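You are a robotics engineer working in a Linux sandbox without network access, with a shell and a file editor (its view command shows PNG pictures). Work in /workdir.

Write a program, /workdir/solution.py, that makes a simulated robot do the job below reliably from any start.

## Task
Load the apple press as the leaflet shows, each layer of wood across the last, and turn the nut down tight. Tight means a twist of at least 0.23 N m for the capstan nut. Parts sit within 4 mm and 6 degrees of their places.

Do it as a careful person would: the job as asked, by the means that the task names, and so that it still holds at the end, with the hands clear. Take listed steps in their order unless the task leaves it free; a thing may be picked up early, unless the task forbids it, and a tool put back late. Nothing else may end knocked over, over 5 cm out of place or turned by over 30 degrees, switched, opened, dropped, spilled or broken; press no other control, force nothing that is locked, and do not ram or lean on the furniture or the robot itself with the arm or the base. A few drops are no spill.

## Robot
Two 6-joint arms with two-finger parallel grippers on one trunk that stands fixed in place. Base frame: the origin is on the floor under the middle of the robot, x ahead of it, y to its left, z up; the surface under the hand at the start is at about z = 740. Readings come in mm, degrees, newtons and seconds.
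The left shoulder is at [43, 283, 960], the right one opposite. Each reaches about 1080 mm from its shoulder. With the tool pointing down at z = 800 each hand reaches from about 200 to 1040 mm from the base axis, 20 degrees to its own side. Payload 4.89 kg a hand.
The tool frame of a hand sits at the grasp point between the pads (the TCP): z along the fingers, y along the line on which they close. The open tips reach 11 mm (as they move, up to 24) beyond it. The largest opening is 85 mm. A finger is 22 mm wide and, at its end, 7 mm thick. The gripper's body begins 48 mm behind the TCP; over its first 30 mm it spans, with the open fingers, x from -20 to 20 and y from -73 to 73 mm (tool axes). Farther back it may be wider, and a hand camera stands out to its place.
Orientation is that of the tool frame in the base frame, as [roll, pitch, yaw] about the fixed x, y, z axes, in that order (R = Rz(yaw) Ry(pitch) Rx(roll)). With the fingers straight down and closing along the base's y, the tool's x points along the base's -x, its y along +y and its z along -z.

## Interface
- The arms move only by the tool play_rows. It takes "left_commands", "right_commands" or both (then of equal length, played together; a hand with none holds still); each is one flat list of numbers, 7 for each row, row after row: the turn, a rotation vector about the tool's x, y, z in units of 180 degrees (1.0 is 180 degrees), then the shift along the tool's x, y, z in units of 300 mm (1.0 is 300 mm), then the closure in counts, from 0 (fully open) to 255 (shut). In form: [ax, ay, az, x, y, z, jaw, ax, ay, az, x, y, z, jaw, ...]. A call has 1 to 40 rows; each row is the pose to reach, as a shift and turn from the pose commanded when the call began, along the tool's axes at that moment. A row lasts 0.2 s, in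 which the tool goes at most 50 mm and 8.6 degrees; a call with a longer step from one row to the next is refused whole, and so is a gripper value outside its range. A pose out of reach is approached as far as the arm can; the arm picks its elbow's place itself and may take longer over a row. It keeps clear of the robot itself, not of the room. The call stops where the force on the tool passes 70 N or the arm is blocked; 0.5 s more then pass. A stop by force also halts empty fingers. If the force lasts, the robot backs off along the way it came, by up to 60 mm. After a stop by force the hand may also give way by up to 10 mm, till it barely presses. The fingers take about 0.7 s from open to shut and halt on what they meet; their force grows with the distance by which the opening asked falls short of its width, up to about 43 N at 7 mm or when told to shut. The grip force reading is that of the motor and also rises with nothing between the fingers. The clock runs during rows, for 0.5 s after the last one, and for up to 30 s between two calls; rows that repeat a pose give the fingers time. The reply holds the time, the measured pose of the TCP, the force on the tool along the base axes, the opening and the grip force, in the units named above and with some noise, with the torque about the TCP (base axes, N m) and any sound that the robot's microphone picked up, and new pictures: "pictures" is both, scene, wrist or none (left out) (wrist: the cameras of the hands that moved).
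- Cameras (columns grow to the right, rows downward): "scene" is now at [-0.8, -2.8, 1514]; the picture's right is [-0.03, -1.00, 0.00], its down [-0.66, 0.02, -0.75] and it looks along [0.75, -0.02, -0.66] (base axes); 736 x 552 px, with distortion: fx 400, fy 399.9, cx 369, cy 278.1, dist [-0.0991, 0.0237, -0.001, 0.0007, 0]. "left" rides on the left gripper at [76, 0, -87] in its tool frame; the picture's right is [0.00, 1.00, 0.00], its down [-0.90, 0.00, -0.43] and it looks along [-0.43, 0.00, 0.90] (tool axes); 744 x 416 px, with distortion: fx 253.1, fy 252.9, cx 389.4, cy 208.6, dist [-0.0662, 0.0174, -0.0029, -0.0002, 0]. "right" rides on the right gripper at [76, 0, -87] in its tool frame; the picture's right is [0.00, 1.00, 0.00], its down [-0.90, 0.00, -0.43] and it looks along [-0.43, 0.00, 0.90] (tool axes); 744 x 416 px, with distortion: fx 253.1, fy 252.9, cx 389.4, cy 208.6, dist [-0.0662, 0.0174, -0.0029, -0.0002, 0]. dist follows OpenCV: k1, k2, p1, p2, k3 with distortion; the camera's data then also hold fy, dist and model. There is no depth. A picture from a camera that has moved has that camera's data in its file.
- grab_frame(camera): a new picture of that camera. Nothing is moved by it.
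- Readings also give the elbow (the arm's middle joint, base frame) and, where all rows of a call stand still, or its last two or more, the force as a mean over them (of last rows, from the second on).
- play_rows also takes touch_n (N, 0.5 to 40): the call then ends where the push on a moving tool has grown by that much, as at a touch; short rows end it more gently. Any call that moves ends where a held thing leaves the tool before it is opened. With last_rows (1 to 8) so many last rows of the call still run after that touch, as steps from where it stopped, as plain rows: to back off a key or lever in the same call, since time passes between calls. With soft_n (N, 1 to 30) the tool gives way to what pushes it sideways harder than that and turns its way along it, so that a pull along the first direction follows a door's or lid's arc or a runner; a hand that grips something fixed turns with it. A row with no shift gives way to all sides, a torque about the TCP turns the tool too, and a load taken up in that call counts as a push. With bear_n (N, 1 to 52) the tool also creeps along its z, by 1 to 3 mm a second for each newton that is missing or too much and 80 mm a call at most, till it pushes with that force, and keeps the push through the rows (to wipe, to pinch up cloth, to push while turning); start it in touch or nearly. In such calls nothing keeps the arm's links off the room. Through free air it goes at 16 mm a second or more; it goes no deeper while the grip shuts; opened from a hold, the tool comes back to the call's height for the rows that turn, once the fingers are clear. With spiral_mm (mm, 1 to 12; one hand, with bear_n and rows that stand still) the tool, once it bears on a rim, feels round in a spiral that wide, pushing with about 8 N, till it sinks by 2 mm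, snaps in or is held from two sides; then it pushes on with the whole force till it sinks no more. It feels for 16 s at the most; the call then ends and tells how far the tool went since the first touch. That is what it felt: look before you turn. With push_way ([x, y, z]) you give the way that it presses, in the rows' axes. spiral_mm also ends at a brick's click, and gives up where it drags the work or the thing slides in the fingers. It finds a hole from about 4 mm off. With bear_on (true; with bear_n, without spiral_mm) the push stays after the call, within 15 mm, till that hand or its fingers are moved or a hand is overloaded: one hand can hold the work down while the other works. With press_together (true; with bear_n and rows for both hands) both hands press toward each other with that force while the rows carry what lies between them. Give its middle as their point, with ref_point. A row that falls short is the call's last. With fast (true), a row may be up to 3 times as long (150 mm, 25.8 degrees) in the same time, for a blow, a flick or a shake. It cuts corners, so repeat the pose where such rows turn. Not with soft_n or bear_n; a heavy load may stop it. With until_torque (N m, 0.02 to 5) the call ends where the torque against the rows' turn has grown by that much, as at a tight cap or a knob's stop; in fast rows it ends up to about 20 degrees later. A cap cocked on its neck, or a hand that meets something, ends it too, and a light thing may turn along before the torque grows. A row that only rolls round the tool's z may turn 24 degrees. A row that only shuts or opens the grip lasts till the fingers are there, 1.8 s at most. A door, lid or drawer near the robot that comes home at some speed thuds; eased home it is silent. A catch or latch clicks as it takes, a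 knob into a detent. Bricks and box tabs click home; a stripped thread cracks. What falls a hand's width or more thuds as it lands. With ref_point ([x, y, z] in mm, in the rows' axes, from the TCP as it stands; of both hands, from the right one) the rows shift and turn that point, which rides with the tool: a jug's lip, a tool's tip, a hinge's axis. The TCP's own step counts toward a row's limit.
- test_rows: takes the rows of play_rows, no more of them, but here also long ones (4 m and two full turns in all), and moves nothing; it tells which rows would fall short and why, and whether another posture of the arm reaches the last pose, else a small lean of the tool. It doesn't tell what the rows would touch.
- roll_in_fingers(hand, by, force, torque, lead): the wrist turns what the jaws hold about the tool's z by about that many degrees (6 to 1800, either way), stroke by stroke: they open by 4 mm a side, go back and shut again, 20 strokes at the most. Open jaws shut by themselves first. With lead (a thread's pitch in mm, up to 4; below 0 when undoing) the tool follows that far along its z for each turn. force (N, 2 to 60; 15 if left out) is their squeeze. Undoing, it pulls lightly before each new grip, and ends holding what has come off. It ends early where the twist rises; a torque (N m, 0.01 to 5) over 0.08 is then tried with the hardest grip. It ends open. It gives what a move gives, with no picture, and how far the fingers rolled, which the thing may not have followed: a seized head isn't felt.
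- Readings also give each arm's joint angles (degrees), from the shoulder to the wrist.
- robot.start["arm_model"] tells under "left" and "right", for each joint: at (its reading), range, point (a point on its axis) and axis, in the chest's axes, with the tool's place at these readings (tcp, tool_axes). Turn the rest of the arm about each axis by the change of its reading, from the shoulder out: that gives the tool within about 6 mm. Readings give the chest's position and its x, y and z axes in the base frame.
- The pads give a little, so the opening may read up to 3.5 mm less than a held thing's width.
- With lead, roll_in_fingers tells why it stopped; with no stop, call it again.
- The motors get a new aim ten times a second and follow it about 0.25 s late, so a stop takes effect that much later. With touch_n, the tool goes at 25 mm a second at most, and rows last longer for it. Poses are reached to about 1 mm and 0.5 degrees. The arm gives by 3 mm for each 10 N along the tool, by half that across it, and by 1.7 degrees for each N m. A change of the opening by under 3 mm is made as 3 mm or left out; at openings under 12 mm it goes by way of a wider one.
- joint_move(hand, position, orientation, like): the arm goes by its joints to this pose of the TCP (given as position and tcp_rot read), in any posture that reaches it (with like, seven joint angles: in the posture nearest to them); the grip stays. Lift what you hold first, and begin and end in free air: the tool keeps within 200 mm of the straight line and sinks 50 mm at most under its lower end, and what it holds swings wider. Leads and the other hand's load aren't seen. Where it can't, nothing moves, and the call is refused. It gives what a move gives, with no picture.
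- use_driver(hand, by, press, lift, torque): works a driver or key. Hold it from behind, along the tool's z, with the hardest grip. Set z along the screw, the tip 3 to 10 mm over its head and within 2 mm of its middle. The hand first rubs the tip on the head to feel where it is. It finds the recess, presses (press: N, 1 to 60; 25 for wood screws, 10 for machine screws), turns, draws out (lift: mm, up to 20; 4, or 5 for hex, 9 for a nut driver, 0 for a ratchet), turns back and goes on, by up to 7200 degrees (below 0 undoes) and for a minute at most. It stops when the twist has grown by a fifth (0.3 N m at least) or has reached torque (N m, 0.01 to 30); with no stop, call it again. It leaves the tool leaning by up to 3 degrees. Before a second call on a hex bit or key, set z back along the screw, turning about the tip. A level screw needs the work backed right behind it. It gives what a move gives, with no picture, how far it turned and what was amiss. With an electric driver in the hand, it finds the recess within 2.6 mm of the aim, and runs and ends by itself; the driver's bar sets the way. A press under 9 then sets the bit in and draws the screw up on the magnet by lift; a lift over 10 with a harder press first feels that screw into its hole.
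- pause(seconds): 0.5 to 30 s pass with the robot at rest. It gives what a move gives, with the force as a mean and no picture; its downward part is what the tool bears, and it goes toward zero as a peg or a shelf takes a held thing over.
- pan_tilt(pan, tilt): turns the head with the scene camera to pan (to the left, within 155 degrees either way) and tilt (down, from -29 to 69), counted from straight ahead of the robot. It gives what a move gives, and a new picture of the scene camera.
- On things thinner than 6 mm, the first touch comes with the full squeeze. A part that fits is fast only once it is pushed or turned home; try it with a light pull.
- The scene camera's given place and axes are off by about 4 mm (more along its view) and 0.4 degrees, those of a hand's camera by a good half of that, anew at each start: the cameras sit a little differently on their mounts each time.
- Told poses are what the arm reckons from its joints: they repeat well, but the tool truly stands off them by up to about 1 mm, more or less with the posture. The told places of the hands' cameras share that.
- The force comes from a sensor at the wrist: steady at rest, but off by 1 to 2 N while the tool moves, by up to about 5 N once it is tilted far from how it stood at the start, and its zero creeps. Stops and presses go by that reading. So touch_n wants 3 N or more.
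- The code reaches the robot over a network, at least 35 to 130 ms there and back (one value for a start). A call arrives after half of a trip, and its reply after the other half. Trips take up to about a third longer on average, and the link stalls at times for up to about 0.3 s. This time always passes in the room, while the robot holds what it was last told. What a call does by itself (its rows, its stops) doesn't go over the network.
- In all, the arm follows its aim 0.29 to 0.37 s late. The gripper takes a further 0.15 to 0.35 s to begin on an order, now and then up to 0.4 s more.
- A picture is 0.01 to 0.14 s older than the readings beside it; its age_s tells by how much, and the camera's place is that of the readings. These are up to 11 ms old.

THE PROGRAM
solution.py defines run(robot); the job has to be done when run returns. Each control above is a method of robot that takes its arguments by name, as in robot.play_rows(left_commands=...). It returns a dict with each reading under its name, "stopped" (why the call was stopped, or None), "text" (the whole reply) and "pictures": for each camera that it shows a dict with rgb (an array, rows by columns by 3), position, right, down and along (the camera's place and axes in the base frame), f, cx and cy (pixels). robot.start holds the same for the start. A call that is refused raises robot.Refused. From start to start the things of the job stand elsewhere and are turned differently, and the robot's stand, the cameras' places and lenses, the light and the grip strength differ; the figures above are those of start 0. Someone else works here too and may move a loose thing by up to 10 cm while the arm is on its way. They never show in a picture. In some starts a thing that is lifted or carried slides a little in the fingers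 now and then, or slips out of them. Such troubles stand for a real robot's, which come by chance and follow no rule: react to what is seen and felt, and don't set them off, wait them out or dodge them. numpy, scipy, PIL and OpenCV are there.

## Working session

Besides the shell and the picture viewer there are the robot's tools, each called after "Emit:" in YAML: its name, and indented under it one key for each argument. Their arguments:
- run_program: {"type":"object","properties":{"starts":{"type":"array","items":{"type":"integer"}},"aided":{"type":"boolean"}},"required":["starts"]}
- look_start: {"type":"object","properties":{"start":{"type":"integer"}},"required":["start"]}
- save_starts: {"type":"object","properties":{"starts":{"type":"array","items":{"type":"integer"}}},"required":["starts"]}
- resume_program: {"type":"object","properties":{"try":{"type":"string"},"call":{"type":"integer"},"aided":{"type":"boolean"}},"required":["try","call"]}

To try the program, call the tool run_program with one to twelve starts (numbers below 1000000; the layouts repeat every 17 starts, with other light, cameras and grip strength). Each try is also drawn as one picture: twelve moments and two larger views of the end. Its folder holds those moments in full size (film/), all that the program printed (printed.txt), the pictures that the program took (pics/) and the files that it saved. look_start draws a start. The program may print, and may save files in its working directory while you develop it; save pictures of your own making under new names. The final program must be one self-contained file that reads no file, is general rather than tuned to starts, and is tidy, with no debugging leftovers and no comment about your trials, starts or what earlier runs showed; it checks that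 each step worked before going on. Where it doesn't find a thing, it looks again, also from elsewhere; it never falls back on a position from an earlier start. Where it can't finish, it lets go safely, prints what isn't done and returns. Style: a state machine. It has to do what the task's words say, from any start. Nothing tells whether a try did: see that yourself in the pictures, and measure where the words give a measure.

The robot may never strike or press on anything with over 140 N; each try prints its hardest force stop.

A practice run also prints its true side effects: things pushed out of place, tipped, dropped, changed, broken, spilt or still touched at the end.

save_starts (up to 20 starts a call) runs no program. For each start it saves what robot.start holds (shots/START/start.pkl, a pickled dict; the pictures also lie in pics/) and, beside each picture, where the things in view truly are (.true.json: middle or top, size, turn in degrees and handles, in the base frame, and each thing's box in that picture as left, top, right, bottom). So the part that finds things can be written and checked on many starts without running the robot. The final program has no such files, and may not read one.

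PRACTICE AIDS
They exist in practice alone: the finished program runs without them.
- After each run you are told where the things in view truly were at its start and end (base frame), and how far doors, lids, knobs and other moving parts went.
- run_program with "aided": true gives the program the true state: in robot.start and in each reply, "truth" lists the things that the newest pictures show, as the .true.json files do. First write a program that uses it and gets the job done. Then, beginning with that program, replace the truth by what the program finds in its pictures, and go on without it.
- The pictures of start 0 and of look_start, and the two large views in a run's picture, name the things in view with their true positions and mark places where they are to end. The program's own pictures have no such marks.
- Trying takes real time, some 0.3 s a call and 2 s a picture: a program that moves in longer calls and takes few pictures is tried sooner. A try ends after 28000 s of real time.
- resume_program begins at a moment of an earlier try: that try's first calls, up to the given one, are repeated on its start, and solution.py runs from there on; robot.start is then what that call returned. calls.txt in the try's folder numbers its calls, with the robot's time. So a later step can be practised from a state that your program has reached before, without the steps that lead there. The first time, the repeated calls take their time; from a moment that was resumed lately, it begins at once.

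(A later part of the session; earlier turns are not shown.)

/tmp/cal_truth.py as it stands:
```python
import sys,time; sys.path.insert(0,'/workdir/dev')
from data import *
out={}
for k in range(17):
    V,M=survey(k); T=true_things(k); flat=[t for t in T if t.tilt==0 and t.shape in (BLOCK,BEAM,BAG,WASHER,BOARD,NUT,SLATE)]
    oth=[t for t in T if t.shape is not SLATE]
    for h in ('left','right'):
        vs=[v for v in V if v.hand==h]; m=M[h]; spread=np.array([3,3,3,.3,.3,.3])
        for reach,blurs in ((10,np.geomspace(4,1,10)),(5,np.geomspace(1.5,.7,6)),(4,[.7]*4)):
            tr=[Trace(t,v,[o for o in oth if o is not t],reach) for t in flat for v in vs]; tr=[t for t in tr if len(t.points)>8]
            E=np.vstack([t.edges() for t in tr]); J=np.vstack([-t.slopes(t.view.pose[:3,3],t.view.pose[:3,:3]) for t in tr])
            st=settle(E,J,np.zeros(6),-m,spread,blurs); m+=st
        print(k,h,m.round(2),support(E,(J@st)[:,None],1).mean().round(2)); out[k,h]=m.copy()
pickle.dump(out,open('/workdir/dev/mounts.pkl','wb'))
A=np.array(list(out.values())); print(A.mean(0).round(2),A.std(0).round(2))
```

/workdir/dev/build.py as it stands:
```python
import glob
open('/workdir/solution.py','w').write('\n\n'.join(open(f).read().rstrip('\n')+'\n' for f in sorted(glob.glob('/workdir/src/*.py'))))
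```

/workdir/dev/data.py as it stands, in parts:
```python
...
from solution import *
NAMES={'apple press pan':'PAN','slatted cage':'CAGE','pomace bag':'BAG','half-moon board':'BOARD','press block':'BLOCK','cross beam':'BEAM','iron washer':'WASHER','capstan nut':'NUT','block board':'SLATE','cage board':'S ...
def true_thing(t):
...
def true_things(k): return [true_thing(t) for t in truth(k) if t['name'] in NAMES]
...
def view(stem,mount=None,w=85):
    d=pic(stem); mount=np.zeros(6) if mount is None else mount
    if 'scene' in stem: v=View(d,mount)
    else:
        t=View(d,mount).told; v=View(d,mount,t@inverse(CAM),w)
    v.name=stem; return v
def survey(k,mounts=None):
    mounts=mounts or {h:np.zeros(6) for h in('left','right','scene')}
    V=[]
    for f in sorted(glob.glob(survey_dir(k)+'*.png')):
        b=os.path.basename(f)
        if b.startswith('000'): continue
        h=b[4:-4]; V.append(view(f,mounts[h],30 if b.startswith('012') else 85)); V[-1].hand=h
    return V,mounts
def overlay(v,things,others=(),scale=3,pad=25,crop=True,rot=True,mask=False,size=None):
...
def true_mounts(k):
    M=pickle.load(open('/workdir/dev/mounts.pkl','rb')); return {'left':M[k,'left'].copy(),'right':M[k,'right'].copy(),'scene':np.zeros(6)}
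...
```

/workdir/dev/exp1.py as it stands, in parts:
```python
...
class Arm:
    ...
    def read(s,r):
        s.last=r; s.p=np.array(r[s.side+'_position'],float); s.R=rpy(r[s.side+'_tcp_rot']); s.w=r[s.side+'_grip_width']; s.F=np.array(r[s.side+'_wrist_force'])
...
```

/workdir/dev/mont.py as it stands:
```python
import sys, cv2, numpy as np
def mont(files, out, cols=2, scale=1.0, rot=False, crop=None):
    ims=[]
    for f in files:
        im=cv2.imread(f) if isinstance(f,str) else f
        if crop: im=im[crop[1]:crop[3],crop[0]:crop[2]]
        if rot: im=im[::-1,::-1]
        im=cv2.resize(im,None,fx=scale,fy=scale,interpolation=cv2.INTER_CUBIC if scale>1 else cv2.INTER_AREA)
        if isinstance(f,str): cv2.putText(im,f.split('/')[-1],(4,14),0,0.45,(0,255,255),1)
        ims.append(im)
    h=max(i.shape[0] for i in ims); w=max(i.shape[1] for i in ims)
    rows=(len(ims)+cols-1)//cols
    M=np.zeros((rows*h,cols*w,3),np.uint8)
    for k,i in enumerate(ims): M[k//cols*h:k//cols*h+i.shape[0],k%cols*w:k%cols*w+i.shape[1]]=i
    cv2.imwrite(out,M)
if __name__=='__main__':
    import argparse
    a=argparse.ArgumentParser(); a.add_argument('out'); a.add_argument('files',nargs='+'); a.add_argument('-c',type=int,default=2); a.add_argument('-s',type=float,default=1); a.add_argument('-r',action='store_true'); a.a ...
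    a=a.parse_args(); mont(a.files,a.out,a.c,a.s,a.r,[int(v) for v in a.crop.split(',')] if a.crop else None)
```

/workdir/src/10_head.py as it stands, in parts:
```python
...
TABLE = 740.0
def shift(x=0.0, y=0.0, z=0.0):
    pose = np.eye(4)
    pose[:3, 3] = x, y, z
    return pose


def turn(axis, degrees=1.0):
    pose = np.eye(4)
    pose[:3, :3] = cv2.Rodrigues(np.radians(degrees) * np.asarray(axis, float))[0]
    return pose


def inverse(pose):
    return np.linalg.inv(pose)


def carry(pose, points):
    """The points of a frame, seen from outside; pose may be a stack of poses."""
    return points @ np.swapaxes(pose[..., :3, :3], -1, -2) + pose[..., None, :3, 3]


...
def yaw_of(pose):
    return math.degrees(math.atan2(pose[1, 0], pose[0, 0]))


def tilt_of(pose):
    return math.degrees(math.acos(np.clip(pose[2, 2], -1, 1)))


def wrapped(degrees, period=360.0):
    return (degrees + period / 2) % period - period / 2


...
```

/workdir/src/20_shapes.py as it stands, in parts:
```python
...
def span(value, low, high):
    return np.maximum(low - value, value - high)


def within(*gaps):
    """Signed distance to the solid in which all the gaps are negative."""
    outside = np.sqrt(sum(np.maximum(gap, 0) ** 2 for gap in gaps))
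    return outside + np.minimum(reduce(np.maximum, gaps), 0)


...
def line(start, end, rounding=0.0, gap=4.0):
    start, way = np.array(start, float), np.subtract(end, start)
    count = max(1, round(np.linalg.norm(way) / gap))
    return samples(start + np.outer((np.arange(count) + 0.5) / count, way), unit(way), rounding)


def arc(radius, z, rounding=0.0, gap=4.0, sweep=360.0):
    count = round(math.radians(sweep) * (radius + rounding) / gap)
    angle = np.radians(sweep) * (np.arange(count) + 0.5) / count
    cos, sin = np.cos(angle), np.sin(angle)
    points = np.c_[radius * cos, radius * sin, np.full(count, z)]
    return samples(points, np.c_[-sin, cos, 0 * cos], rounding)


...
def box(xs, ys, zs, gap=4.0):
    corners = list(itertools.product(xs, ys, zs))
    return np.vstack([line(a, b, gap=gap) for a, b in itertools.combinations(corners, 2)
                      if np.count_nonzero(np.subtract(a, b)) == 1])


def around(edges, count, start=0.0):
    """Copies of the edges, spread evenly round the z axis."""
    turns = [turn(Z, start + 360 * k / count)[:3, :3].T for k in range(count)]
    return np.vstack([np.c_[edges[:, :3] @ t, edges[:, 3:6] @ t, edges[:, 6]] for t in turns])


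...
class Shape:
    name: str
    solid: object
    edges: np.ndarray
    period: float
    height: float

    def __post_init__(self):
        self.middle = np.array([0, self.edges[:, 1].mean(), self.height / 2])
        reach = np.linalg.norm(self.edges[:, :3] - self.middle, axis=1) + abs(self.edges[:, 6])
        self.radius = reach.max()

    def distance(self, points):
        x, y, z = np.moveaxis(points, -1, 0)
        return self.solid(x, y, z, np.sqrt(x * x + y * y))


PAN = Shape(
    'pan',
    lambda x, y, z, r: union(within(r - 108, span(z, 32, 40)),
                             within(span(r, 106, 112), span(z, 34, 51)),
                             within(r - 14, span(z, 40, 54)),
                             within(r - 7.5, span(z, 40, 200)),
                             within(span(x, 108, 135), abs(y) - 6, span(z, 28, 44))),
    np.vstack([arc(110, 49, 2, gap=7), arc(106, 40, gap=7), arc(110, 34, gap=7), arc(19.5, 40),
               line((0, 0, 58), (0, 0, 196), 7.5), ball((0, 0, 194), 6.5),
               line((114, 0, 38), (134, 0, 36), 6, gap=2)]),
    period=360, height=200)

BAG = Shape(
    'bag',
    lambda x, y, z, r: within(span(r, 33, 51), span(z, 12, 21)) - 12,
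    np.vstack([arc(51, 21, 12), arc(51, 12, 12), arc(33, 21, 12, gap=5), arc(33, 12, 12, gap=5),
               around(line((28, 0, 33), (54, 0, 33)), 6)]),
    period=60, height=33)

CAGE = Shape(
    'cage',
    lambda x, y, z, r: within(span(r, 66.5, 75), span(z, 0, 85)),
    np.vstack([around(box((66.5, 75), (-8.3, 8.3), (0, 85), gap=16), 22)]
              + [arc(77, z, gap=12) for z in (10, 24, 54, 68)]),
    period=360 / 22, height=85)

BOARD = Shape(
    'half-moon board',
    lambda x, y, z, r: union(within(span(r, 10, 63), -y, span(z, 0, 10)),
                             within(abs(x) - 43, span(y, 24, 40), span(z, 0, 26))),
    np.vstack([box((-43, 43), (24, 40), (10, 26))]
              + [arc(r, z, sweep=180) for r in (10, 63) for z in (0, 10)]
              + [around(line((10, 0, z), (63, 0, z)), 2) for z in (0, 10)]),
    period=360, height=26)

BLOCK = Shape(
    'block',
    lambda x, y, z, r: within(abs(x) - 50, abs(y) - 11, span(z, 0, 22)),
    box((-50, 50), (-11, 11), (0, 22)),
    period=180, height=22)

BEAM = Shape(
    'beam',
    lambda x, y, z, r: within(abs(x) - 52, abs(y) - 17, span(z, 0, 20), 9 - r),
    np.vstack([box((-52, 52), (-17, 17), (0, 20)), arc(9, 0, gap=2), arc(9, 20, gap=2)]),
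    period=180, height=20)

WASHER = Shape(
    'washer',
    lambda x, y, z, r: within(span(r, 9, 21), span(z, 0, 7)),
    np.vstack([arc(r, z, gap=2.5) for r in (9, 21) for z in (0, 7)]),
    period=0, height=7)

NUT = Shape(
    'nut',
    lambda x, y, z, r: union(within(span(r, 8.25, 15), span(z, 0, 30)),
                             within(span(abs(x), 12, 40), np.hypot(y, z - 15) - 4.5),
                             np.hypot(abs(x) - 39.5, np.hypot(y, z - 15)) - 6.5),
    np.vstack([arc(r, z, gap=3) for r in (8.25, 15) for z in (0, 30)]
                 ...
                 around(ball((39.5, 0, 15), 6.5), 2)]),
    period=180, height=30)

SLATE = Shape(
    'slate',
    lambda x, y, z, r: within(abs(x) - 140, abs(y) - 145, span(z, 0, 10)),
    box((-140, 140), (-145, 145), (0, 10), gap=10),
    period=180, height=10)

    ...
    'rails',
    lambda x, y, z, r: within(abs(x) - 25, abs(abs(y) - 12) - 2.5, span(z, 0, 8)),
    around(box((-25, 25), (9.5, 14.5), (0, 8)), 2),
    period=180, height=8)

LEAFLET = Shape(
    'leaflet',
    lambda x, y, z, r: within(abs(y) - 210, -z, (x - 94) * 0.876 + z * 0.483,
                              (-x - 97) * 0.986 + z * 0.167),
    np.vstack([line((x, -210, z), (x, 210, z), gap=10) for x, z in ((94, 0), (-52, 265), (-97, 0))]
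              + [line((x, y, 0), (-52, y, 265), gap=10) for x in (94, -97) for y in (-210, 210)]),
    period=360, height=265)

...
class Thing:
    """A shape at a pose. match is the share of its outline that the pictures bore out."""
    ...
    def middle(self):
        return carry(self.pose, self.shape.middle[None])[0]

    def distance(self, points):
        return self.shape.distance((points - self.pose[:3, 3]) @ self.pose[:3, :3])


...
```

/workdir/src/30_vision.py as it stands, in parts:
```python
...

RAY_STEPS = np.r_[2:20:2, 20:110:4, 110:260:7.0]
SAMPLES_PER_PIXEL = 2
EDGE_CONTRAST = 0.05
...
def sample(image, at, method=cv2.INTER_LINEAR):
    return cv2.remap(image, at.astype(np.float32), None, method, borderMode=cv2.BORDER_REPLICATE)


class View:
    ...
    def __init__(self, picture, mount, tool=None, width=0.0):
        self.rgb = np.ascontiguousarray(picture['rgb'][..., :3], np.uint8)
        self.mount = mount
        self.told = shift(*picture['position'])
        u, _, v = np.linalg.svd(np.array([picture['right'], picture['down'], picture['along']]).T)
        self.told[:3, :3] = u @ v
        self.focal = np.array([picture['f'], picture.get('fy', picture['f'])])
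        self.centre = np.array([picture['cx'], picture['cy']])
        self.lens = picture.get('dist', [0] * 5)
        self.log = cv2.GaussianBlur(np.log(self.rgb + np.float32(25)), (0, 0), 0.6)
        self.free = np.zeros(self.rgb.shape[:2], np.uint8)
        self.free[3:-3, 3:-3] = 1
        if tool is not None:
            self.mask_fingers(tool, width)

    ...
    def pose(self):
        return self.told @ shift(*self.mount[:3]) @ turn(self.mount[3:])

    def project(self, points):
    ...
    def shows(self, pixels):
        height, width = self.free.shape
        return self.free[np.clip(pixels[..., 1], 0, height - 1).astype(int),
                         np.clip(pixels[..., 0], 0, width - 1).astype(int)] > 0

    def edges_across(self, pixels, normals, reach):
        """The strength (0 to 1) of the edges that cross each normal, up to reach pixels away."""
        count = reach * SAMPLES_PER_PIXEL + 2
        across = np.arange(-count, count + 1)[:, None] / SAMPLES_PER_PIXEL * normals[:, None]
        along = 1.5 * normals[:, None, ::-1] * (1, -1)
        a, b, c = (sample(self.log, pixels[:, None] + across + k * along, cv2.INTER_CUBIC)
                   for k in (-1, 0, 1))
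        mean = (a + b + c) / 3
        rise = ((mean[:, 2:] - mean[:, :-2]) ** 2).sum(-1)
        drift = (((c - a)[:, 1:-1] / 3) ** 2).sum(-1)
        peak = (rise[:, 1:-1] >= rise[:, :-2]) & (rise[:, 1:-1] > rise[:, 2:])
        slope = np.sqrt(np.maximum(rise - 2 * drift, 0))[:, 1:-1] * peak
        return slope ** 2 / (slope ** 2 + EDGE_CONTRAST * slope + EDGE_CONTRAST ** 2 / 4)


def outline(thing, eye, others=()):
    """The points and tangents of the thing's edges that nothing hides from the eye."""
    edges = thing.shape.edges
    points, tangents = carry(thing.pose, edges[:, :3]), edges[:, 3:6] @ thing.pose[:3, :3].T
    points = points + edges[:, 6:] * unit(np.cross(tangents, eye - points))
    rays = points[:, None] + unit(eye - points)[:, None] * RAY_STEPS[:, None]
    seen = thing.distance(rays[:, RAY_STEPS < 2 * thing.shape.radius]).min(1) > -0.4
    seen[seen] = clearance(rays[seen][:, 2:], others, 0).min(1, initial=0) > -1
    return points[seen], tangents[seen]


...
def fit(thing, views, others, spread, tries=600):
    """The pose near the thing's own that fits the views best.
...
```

View /workdir/w/a.png

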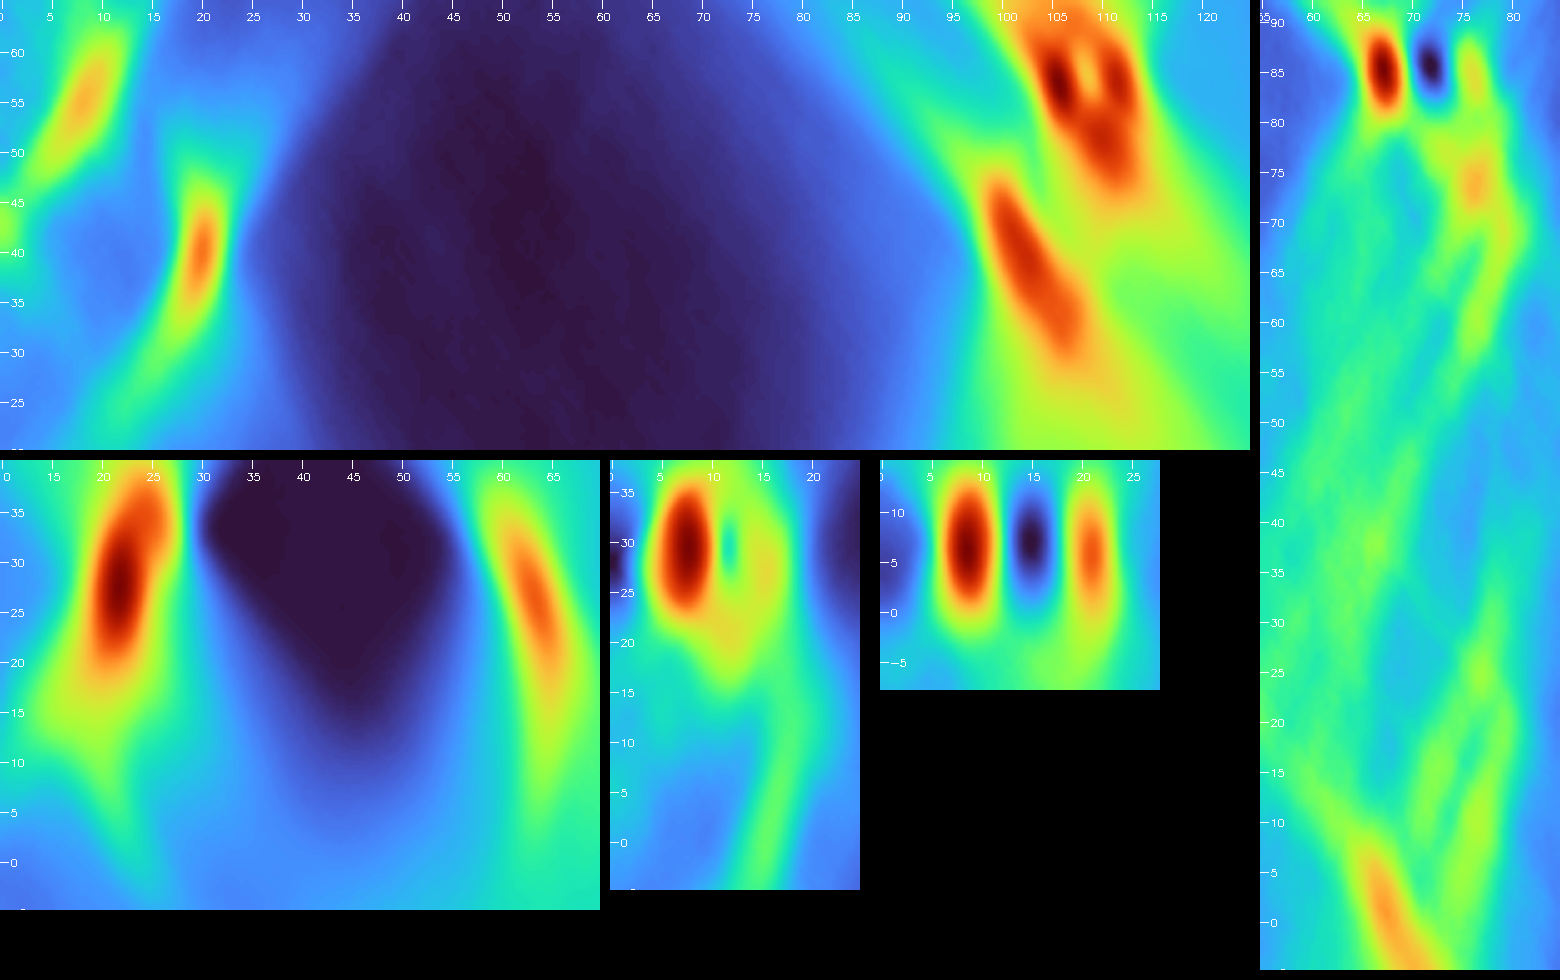

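```bash
cd /workdir; python3 - <<'E'
import re
p='src/30_vision.py'; s=open(p).read()
s=s.replace("self.log = cv2.GaussianBlur(np.log(self.rgb + np.float32(25)), (0, 0), 0.6)","self.image = cv2.GaussianBlur(self.rgb + np.float32(25), (0, 0), 0.6)")
s=s.replace("sample(self.log, pixels","sample(self.image, pixels")
s=s.replace("""        rise = ((mean[:, 2:] - mean[:, :-2]) ** 2).sum(-1)
        drift = (((c - a)[:, 1:-1] / 3) ** 2).sum(-1)
        peak = (rise[:, 1:-1] >= rise[:, :-2]) & (rise[:, 1:-1] > rise[:, 2:])
        slope = np.sqrt(np.maximum(rise - 2 * drift, 0))[:, 1:-1] * peak
""","""        rise, drift = (mean[:, 2:] - mean[:, :-2]) ** 2, ((c - a)[:, 1:-1] / 3) ** 2
        steep = rise.sum(-1)
        peak = (steep[:, 1:-1] >= steep[:, :-2]) & (steep[:, 1:-1] > steep[:, 2:])
        contrast = ((rise - 2 * drift) / mean[:, 1:-1] ** 2).sum(-1)
        slope = np.sqrt(np.maximum(contrast, 0))[:, 1:-1] * peak
""")
open(p,'w').write(s)
p='src/20_shapes.py'; s=open(p).read()
s=s.replace("within(span(r, 106, 112), span(z, 34, 51))","within(span(r, 105, 112), span(z, 34, 58))")
s=s.replace("arc(110, 49, 2, gap=7), arc(106, 40, gap=7), arc(110, 34, gap=7), arc(19.5, 40),","arc(105.5, 57.5, gap=7), arc(111.7, 57.5, gap=7), arc(102, 40, gap=7), arc(20, 40),")
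s=s.replace("""span(r, 33, 51), span(z, 12, 21)) - 12,
    np.vstack([arc(51, 21, 12), arc(51, 12, 12), arc(33, 21, 12, gap=5), arc(33, 12, 12, gap=5),""","""span(r, 29, 55.5), span(z, 8, 25)) - 8,
    np.vstack([arc(55.5, 25, 8), arc(55.5, 8, 8), arc(29, 25, 8, gap=5), arc(29, 8, 8, gap=5),""")
s=s.replace("span(r, 66.5, 75)","span(r, 67.5, 75.5)").replace("box((66.5, 75)","box((67.5, 75.5)").replace("(10, 24, 54, 68)","(10, 25, 60, 75)")
s=s.replace("abs(x) - 43","abs(x) - 45").replace("(-43, 43)","(-45, 45)")
open(p,'w').write(s)
p='dev/data.py'; s=open(p).read(); s=s.replace("v.log","v.image/100"); open(p,'w').write(s)
E
python3 dev/build.py; python3 /tmp/cal_truth.py | tail -1; cat > /tmp/t2.py <<'E'
import sys,time; sys.path.insert(0,'/workdir/dev')
from data import *
k=int(sys.argv[1]); M=true_mounts(k); T=true_things(k); ims=[]
V=[view(f,M[f.split('_')[-1][:-4]]) for f in sorted(glob.glob(sys.argv[2]+'/pics/*t.png'))]
for t in T:
    if t.shape.name not in sys.argv[3].split(','): continue
    vs=sorted([v for v in V if v.shows(v.project(t.middle[None]))[0]],key=lambda v:np.linalg.norm(v.pose[:3,3]-t.middle))[:int(sys.argv[4])]
    for v in vs:
        f=fit(t,[v],[o for o in T if o.shape is not SLATE],[2,2,1,1,1,3] if not t.tilt else [2,2,2,6,6,2])
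        print(t.shape.name,v.name[-14:],(f.middle-t.middle).round(1),round(wrapped(yaw_of(f.pose)-yaw_of(t.pose)),1),round(tilt_of(f.pose),1),t.tilt,round(f.match,2))
        ims.append(overlay(v,[f],size=520,pad=8))
mont(ims,'/workdir/w/a.png',3)
E
python3 /tmp/t2.py 4 runs/005_start4 pan,cage,bag 2
```

```text
[ 0.82  0.31 -0.7  -0.08 -0.05 -0.04] [1.63 1.57 3.03 0.1  0.16 0.15]
pan /021_right.png [-0.3  1.   0.3] 0.1 0.3 0 0.6
pan /019_right.png [ 1.1  0.6 -0. ] -2.8 0.1 0 0.66
cage s/035_left.png [-0.5 -0.1 -0.8] 0.0 5.8 6 0.63
cage s/034_left.png [-0.6  0.3 -0.1] 0.3 6.3 6 0.63
bag s/029_left.png [ 0.6 -0.9 -0.1] -0.3 0.7 0 0.55
bag s/025_left.png [ 0.7 -0.7  0.5] -0.1 0.1 0 0.55
bag /007_right.png [ 0.2 -0.1 -0.7] -0.2 0.6 0 0.53
bag /006_right.png [ 0.  -0.6 -0.3] -0.5 0.3 0 0.49
```

View /workdir/w/a.png

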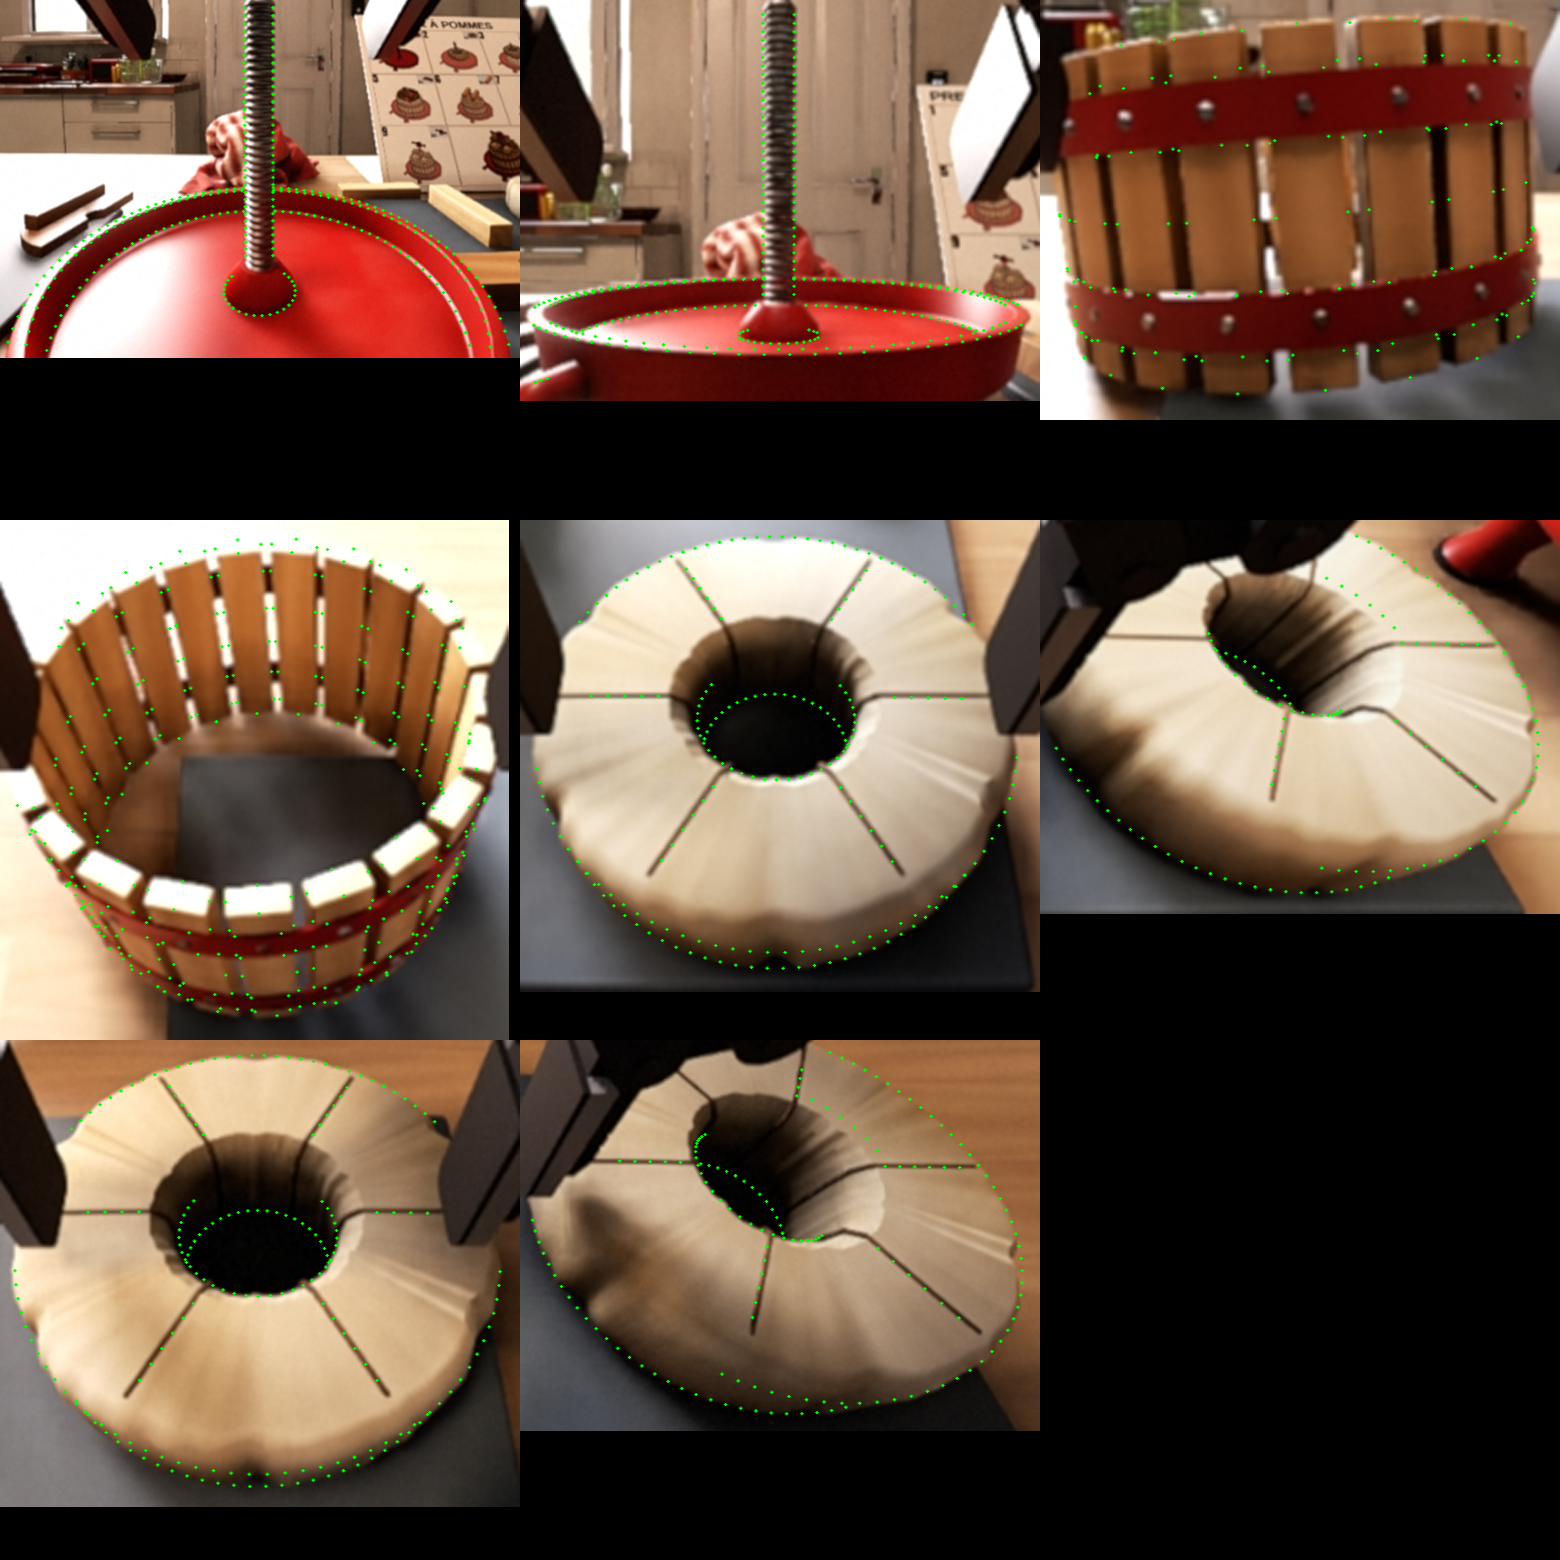

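```bash
cd /workdir; python3 - <<'E'
p='src/30_vision.py'; s=open(p).read()
s=s.replace("np.r_[2:20:2,","np.r_[0:20:2,").replace(".min(1) > -0.4",".min(1) > -0.2").replace("rays[seen][:, 2:]","rays[seen][:, 3:]")
open(p,'w').write(s)
p='src/20_shapes.py'; s=open(p).read()
s=s.replace("around(line((28, 0, 33), (54, 0, 33)), 6)]","arc(25.5, 33), around(line((26, 0, 33), (55, 0, 33), gap=3), 6)]")
s=s.replace("within(r - 108, span(z, 32, 40))","within(r - 107, span(z, 32, 40))")
open(p,'w').write(s)
E
python3 dev/build.py; cat > /tmp/t3.py <<'E'
import sys,time; sys.path.insert(0,'/workdir/dev')
from data import *
def orth(v,P,U,W,ur,wr,s=6):
    u,w=np.meshgrid(np.arange(ur[0],ur[1],1/s),np.arange(wr[1],wr[0],-1/s))
    im=sample(v.rgb,v.project(carry(P,u[...,None]*U+w[...,None]*W)),cv2.INTER_CUBIC)[...,::-1].astype(np.float32)
    return im
def grid(im,ur,wr,s=6,g=10):
    im=np.clip(im,0,255).astype(np.uint8).copy()
    for a in range(ur[0],ur[1]):
        if a%g==0: x=int((a-ur[0])*s); cv2.line(im,(x,0),(x,8),(255,255,0)); cv2.putText(im,str(a),(x-6,20),0,.35,(0,255,0))
    for a in range(wr[0],wr[1]):
        if a%g==0: y=int((wr[1]-a)*s); cv2.line(im,(0,y),(8,y),(255,255,0)); cv2.putText(im,str(a),(10,y+4),0,.35,(0,255,0))
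    return im
acc={}
def add(n,im,ur,wr,s=6): acc.setdefault(n,[[],ur,wr,s])[0].append(im)
for k in range(17):
    V,M=survey(k,true_mounts(k)); T=true_things(k); V=[v for v in V if v.hand!='scene']
    for t in T:
        if t.tilt: continue
        for v in V:
            loc=carry(inverse(t.pose),v.pose[None,:3,3])[0]
            ok=lambda p:v.shows(v.project(carry(t.pose,np.array([p],float))))[0]
            if t.shape is PAN and ok((130,0,40)):
                if np.hypot(loc[0]-130,loc[1])<130: add('spout top',orth(v,t.pose@shift(z=38),X,Y,(90,160),(-25,25)),(90,160),(-25,25))
                if abs(loc[1])>330 and loc[0]>60: add('spout side',orth(v,t.pose,X,Z,(90,160),(10,65)),(90,160),(10,65))
            if t.shape is NUT and ok((0,0,15)) and np.hypot(*loc[:2])<130: add('nut',orth(v,t.pose@shift(z=15),X,Y,(-50,50),(-22,22),5),(-50,50),(-22,22),5)
            if t.shape is BOARD and ok((0,30,15)) and np.hypot(*loc[:2])<170: add('cleat',orth(v,t.pose@shift(z=26),X,Y,(-65,65),(-5,68),4),(-65,65),(-5,68),4); add('plate',orth(v,t.pose@shift(z=10),X,Y,(-65,65),(-5,68),4),(-65,65),(-5,68),4)
            if t.raw['name']=='block board' and ok((74,-64,18)) and np.hypot(loc[0]-74,loc[1]+64)<170: add('rails',orth(v,t.pose@shift(z=18),X,Y,(40,110),(-110,-20),5),(40,110),(-110,-20),5)
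ims=[]
for n,(L,ur,wr,s) in acc.items():
    print(n,len(L)); m=np.median(L,0); m=255*(m/m.max()).clip(0,1)**.8; ims.append(grid(m,ur,wr,s))
mont(ims,'/workdir/w/a.png',3)
E
python3 /tmp/t3.py
```

```text
spout top 11
spout side 14
cleat 33
plate 33
nut 17
rails 25
```

View /workdir/w/a.png

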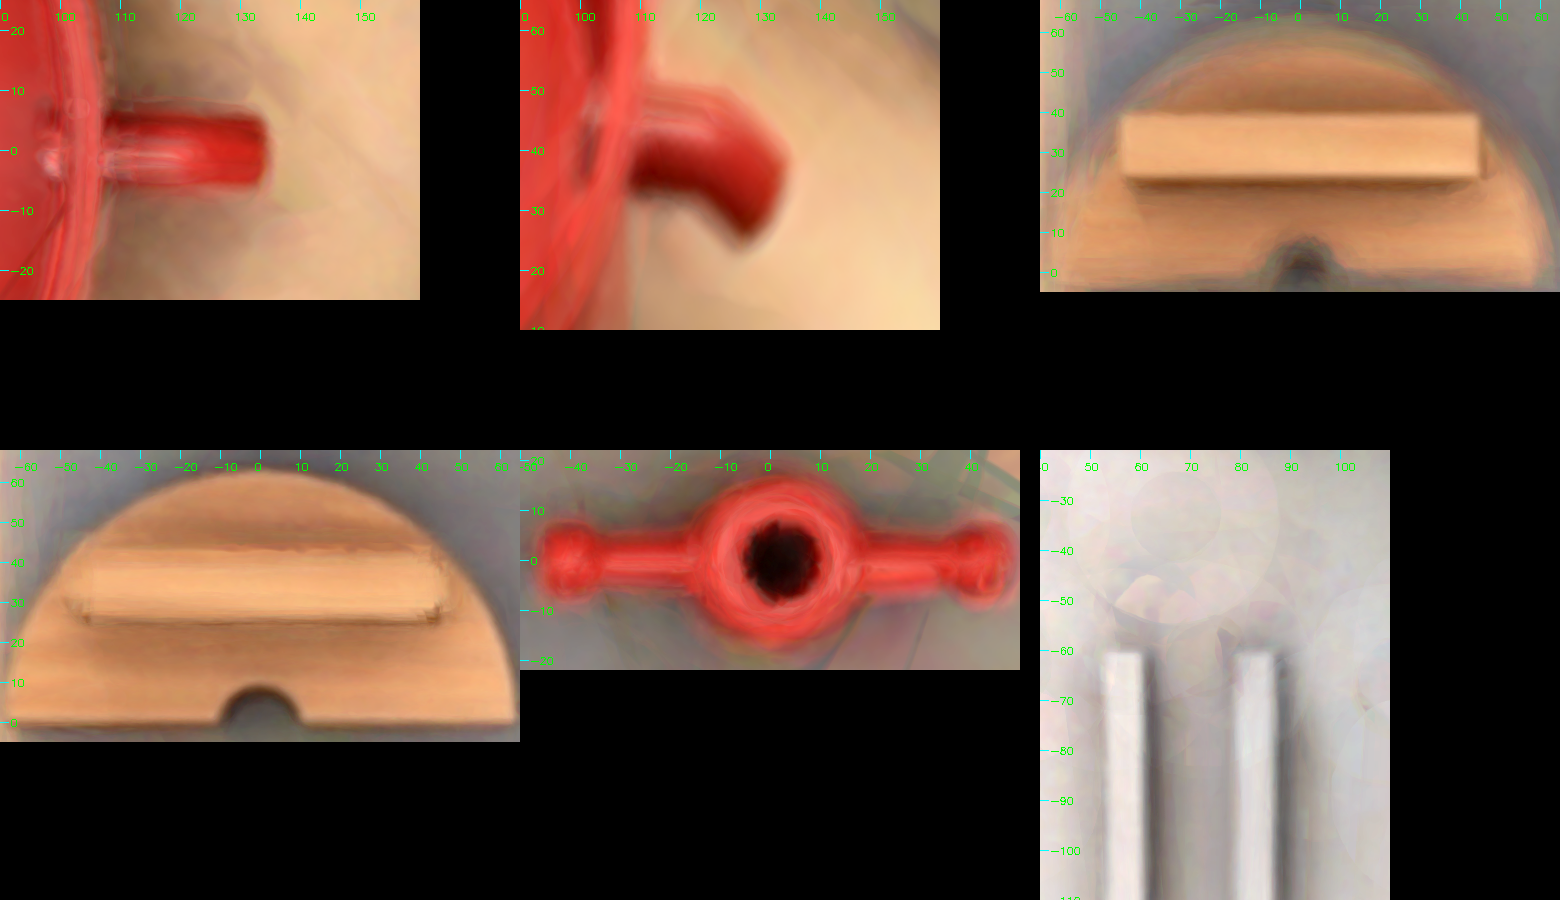

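```bash
cd /workdir; python3 - <<'E'
p='src/20_shapes.py'; s=open(p).read()
s=s.replace("within(span(x, 108, 135), abs(y) - 6, span(z, 28, 44))","within(span(x, 108, 130), abs(y) - 4, span(z, 34, 42))")
s=s.replace("line((114, 0, 38), (134, 0, 36), 6, gap=2)]","line((111, 0, 43), (121, 0, 41), 6.2, gap=2),\n               line((121, 0, 41), (131, 0, 32), 6.2, gap=2)]")
s=s.replace("abs(x) - 25, abs(abs(y) - 12) - 2.5","abs(x) - 30, span(abs(y), 9, 17)").replace("box((-25, 25), (9.5, 14.5), (0, 8))","box((-30, 30), (9, 17), (0, 8))")
s=s.replace("""    period: float
    height: float
""","""    period: float
    height: float
    level: float
""")
for a,b in (("height=200)","height=200, level=57)"),("height=33)","height=33, level=27)"),("height=85)","height=85, level=85)"),("height=26)","height=26, level=16)"),("height=22)","height=22, level=22)"),("height=20)","height=20, level=20)"),("height=7)","height=7, level=7)"),("height=30)","height=30, level=22)"),("height=10)","height=10, level=5)"),("height=8)","height=8, level=8)"),("height=265)","height=265, level=0)")): s=s.replace(a,b)
open(p,'w').write(s)
E
cat > src/40_search.py <<'E'
# ---------------------------------------------------------------------------------------------
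# Searching the table: the views are flattened into plans, and outlines are slid over them
# ---------------------------------------------------------------------------------------------

CELL = 2.0


class Plan:
    """The views' edges seen from above, at any height, in a rectangle of the table."""

    def __init__(self, views, low, high):
        self.views, self.low = views, np.array(low, float)
        xs, ys = (np.arange(a, b, CELL) for a, b in zip(low, high))
        self.cells = np.stack(np.meshgrid(xs, ys, indexing='ij'), -1)
        self.size = [fft.next_fast_len(n + 80) for n in self.cells.shape[:2]]
        self.spectrum = lru_cache(None)(lambda z: fft.fft2(self.edges(z), self.size))

    def edges(self, z):
        """For each cell an edge's strength and twice its direction, as a complex number."""
        points = np.dstack([self.cells, np.full(self.cells.shape[:2], z)])
        total, weights = np.zeros(points.shape[:2], np.complex64), np.full(points.shape[:2], 1e-3)
        for view in self.views:
            sight = view.pose[:3, 3] - points
            steep = sight[..., 2] / np.linalg.norm(sight, axis=-1)
            pixels = view.project(points)
            weight = ndimage.minimum_filter(view.shows(pixels), 3) * steep ** 8
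            weight *= (view.focal[0] / sight[..., 2]) ** 2
            flat = cv2.GaussianBlur(sample(view.image, pixels), (0, 0), 0.7)
            across, along = np.gradient(np.log(flat), axis=(0, 1))
            edge = ((across + 1j * along) ** 2).sum(-1)
            strength = np.sqrt(abs(edge))
            total += weight * edge / (strength * (strength + 2 * EDGE_CONTRAST) + 1e-9)
            weights += weight
        return (total / weights).astype(np.complex64)

    def guesses(self, shape, count, taken=()):
        """The likeliest upright poses of the shape, away from the things already found."""
        points, tangents = outline(Thing(shape, np.eye(4)), shape.middle + 3000 * Z)
        keep = (abs(tangents[:, 2]) < 0.9) & (abs(points[:, 2] - shape.level) < 22)
        spots = points[keep, 0] + 1j * points[keep, 1]
        ways = -np.exp(2j * np.arctan2(tangents[keep, 1], tangents[keep, 0]))
        base = TABLE + 5
        spectrum = self.spectrum(8 * round((base + shape.level) / 8))
        rows, columns = self.cells.shape[:2]
        best, yaws = np.full((rows, columns), -1.0), np.zeros((rows, columns))
        for yaw in np.arange(0, shape.period or 1, min(6, 240 / shape.radius)):
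            rotor = np.exp(1j * math.radians(yaw))
            at = np.round(spots * rotor / CELL)
            stencil = np.zeros(self.size, np.complex64)
            np.add.at(stencil, (at.real.astype(int), at.imag.astype(int)), ways * rotor ** 2)
            score = fft.ifft2(spectrum * fft.fft2(stencil).conj())[:rows, :columns].real / len(at)
            yaws[score > best] = yaw
            best = np.maximum(best, score)
        found = []
        peaks = np.argwhere(best == ndimage.maximum_filter(best, 7))
        for i, j in sorted(peaks, key=lambda cell: -best[tuple(cell)])[:300]:
            guess = Thing(shape, shift(*self.cells[i, j], base) @ turn(Z, yaws[i, j]), best[i, j])
            if len(found) < count and not any(overlap(guess, thing) for thing in taken):
                found.append(guess)
        return found


def overlap(a, b):
    """Whether two things claim the same place."""
    if np.linalg.norm(a.middle - b.middle) > a.shape.radius + b.shape.radius:
        return False
    return any(np.mean(other.distance(carry(one.pose, one.shape.edges[:, :3])) < 1) > 0.2
               for one, other in ((a, b), (b, a)))


def best_views(thing, views, count):
    """The views that show the thing largest and most completely."""
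    points = carry(thing.pose, thing.shape.edges[::5, :3])

    def worth(view):
        sight = view.pose[:3, 3] - thing.middle
        return view.shows(view.project(points)).mean() ** 2 * view.focal[0] * sight[2] / (sight @ sight)
    return [view for view in sorted(views, key=worth, reverse=True)[:count] if worth(view) > 0.02]
E
python3 dev/build.py; cat > /tmp/t4.py <<'E'
import sys,time; sys.path.insert(0,'/workdir/dev')
from data import *
for k in map(int,sys.argv[1:]):
    V,M=survey(k,true_mounts(k)); T=true_things(k); V=[v for v in V if v.hand!='scene']
    t0=time.time(); plan=Plan(V,(380,-700),(1100,600)); taken=[]; out=[]
    for sh,n in ((PAN,1),(CAGE,1),(BAG,2),(NUT,1),(BOARD,2),(BEAM,1),(BLOCK,2),(WASHER,1),(SLATE,2)):
        G=plan.guesses(sh,n+5,taken if sh is not SLATE else ()); F=[]
        for g in G:
            vs=best_views(g,V,3)
            if vs: f=fit(g,vs,taken,[3,3,6,7,7,4] if sh not in(PAN,SLATE) else [3,3,4,.3,.3,2],300); f.g=g.match; F.append(f)
        isT=lambda f:any(t.shape is sh and np.linalg.norm(f.middle[:2]-t.middle[:2])<6 and (sh.period in(0,) or abs(wrapped(yaw_of(f.pose)-yaw_of(t.pose),sh.period))<6) for t in T)
        F.sort(key=lambda f:-f.match); keep=[]
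        for f in F:
            if not any(overlap(f,o) for o in keep): keep.append(f)
        if sh is not SLATE: taken+=keep[:n]
        out.append(sh.name[:4]+':'+' '.join('%s%d/%d'%('*' if isT(f) else '',f.match*100,f.g*100) for f in keep[:n+1]))
    print(k,' | '.join(out),round(time.time()-t0))
E
python3 /tmp/t4.py 0 1 2 3 4 5 6 7 8 > /tmp/o1 & python3 /tmp/t4.py 9 10 11 12 13 14 15 16 >/tmp/o2; wait; cat /tmp/o1 /tmp/o2
```

```text
0 pan:*73/36 39/41 | cage:*67/38 23/12 | bag:*64/55 *64/54 23/18 | nut:*60/55 36/32 | half:*74/49 *67/48 45/34 | beam:*80/78 43/41 | bloc:*81/76 *76/77 45/48 | wash:*81/70 47/27 | slat:*76/56 *73/42 45/32 8
1 pan:68/39 22/24 | cage:*64/38 17/10 | bag:*68/56 *63/54 27/24 | nut:*66/49 38/23 | half:*73/56 *61/39 42/32 | beam:*82/79 39/39 | bloc:*82/72 *75/71 47/45 | wash:*81/72 46/27 | slat:*76/57 *69/37 45/30 8
2 pan:76/42 47/44 | cage:*73/52 21/11 | bag:*68/51 *61/53 28/23 | nut:*61/53 33/26 | half:*78/62 *73/52 35/38 | beam:*74/75 50/46 | bloc:*84/77 *69/73 47/40 | wash:*80/71 43/26 | slat:*77/48 *71/45 46/28 8
3 pan:*79/40 19/23 | cage:*70/34 18/12 | bag:*65/52 *59/54 29/18 | nut:*60/48 31/29 | half:*70/53 *68/42 41/32 | beam:*70/76 49/38 | bloc:*76/73 *74/72 56/38 | wash:*64/39 41/30 | slat:*74/40 *72/53 41/30 7
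4 pan:*72/42 22/19 | cage:*60/34 17/13 | bag:*63/56 *59/54 27/19 | nut:*61/44 30/24 | half:*67/60 *65/49 37/33 | beam:*75/74 36/39 | bloc:*72/61 *71/74 62/48 | wash:*71/69 36/30 | slat:*73/54 *73/47 32/37 8
5 pan:*72/40 25/24 | cage:*71/47 | bag:*68/54 *64/54 27/18 | nut:*61/49 31/25 | half:*76/59 *74/54 40/33 | beam:*78/75 42/35 | bloc:*76/70 *73/75 60/39 | wash:*64/43 46/28 | slat:*76/42 *73/52 43/33 8
6 pan:*76/35 23/20 | cage:*68/44 20/11 | bag:*69/51 *64/55 27/19 | nut:*66/53 33/22 | half:*75/50 *72/54 51/38 | beam:*83/75 51/45 | bloc:*79/72 *74/72 58/47 | wash:*82/71 51/26 | slat:79/53 *73/30 46/42 9
7 pan:*78/39 22/24 | cage:*71/49 26/12 | bag:*65/55 *64/58 23/22 | nut:*62/52 33/24 | half:*75/52 *70/52 42/37 | beam:*73/75 41/47 | bloc:*79/75 *75/75 53/40 | wash:*77/58 43/37 | slat:*71/40 *70/52 36/29 8
8 pan:*76/39 22/21 | cage:*71/54 26/12 | bag:*61/53 *61/55 25/18 | nut:*61/48 32/30 | half:*69/50 *66/48 40/33 | beam:*77/79 39/40 | bloc:*74/71 *73/73 53/41 | wash:*71/42 43/26 | slat:*73/49 *71/39 43/32 7
9 pan:*75/48 17/23 | cage:*71/50 22/11 | bag:*68/53 *58/56 25/21 | nut:*58/47 28/23 | half:*76/51 *75/48 37/29 | beam:*68/73 39/44 | bloc:*67/70 *63/70 47/44 | wash:*76/72 41/27 | slat:*73/34 *67/48 38/24 8
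10 pan:*70/43 24/25 | cage:*65/44 21/11 | bag:*65/56 *59/46 23/19 | nut:*61/45 30/32 | half:*61/46 *53/42 35/33 | beam:*71/76 50/43 | bloc:*77/71 *74/70 45/45 | wash:*73/67 43/33 | slat:*72/51 *62/37 41/33 8
11 pan:*71/43 25/20 | cage:*60/44 22/13 | bag:*58/57 *58/55 24/24 | nut:*57/45 31/30 | half:*64/53 *61/52 39/32 | beam:*78/77 44/44 | bloc:*76/73 *75/74 42/43 | wash:*80/74 34/39 | slat:*74/51 *67/40 45/31 7
12 pan:*72/37 45/41 | cage:*68/14 26/11 | bag:*64/55 *59/55 25/22 | nut:*58/45 28/23 | half:*75/60 *75/60 36/32 | beam:*71/76 44/45 | bloc:*65/68 *64/73 61/42 | wash:*73/69 40/28 | slat:*75/46 *73/51 8
13 pan:*69/37 44/38 | cage:*59/13 23/11 | bag:*68/56 *61/55 31/28 | nut:*59/48 33/25 | half:*72/62 *54/36 48/32 | beam:*74/76 44/39 | bloc:*74/66 *73/73 60/45 | wash:*78/52 41/28 | slat:*69/45 *67/46 47/38 7
14 pan:*77/42 24/18 | cage:*71/47 27/13 | bag:*67/51 *63/51 27/17 | nut:*64/50 35/30 | half:*77/53 *71/49 38/31 | beam:*80/78 33/37 | bloc:*83/76 *79/64 55/45 | wash:*68/33 45/31 | slat:*77/45 *76/55 57/36 8
15 pan:*70/39 19/20 | cage:*61/14 18/11 | bag:*60/54 *58/53 25/27 | nut:*58/49 30/25 | half:*72/62 *68/45 40/31 | beam:*64/68 40/39 | bloc:*72/70 *68/70 60/45 | wash:*78/54 38/22 | slat:71/44 *71/43 43/39 8
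16 pan:*57/40 19/22 | cage:*71/14 29/11 | bag:*68/54 *62/55 23/28 | nut:*56/47 32/27 | half:*77/62 *75/56 41/31 | beam:*69/53 36/40 | bloc:*73/73 *70/68 57/37 | wash:*77/67 42/23 | slat:*78/44 *72/52 8
```

```bash
cd /workdir; cat > /tmp/t5.py <<'E'
import sys,time; sys.path.insert(0,'/workdir/dev')
from data import *
ims=[]
for k in (4,10,11):
    V,M=survey(k,true_mounts(k)); T=true_things(k); L=[t for t in T if t.shape is LEAFLET][0]
    L.pose=L.pose@turn(Z,0)
    vs=[v for v in V if v.hand=='scene']+best_views(L,[v for v in V if v.hand!='scene'],12)
    f=fit(L,vs,[],[8,8,1,.3,.3,2]); print(k,(f.middle-L.middle).round(1),yaw_of(f.pose),f.match,len(vs))
    for v in (vs[0],vs[1],vs[5]): ims.append(overlay(v,[f],size=420,pad=15))
mont(ims,'/workdir/w/a.png',3)
ims=[]
for k in range(17):
    V,M=survey(k,true_mounts(k)); V=[v for v in V if v.hand!='scene']
    x,y=np.meshgrid(np.arange(1150,380,-3.5),np.arange(620,-720,-3.5),indexing='ij'); P=np.dstack([x,y,0*x+760]); A=0;W=1e-9
    for v in V:
        s=v.pose[:3,3]-P; px=v.project(P); w=v.shows(px)*(s[...,2]/np.linalg.norm(s,axis=-1))**30; A=A+w[...,None]*sample(v.rgb,px); W=W+w
    im=(A/W[...,None]).astype(np.uint8)[...,::-1].copy(); cv2.putText(im,str(k),(3,14),0,.5,(0,255,255)); ims.append(im)
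mont(ims,'/workdir/w/b.png',4)
E
python3 /tmp/t5.py
```

```text
4 [-0.1 -0.5  1.9] 179.7293659412615 0.6256700781872009 9
10 [1.  0.4 2.1] -0.0064754990665258395 0.6739722027708478 5Traceback (most recent call last):
  File "/tmp/t5.py", line 9, in <module>
    for v in (vs[0],vs[1],vs[5]): ims.append(overlay(v,[f],size=420,pad=15))
                          ~~^^^
IndexError: list index out of range
```

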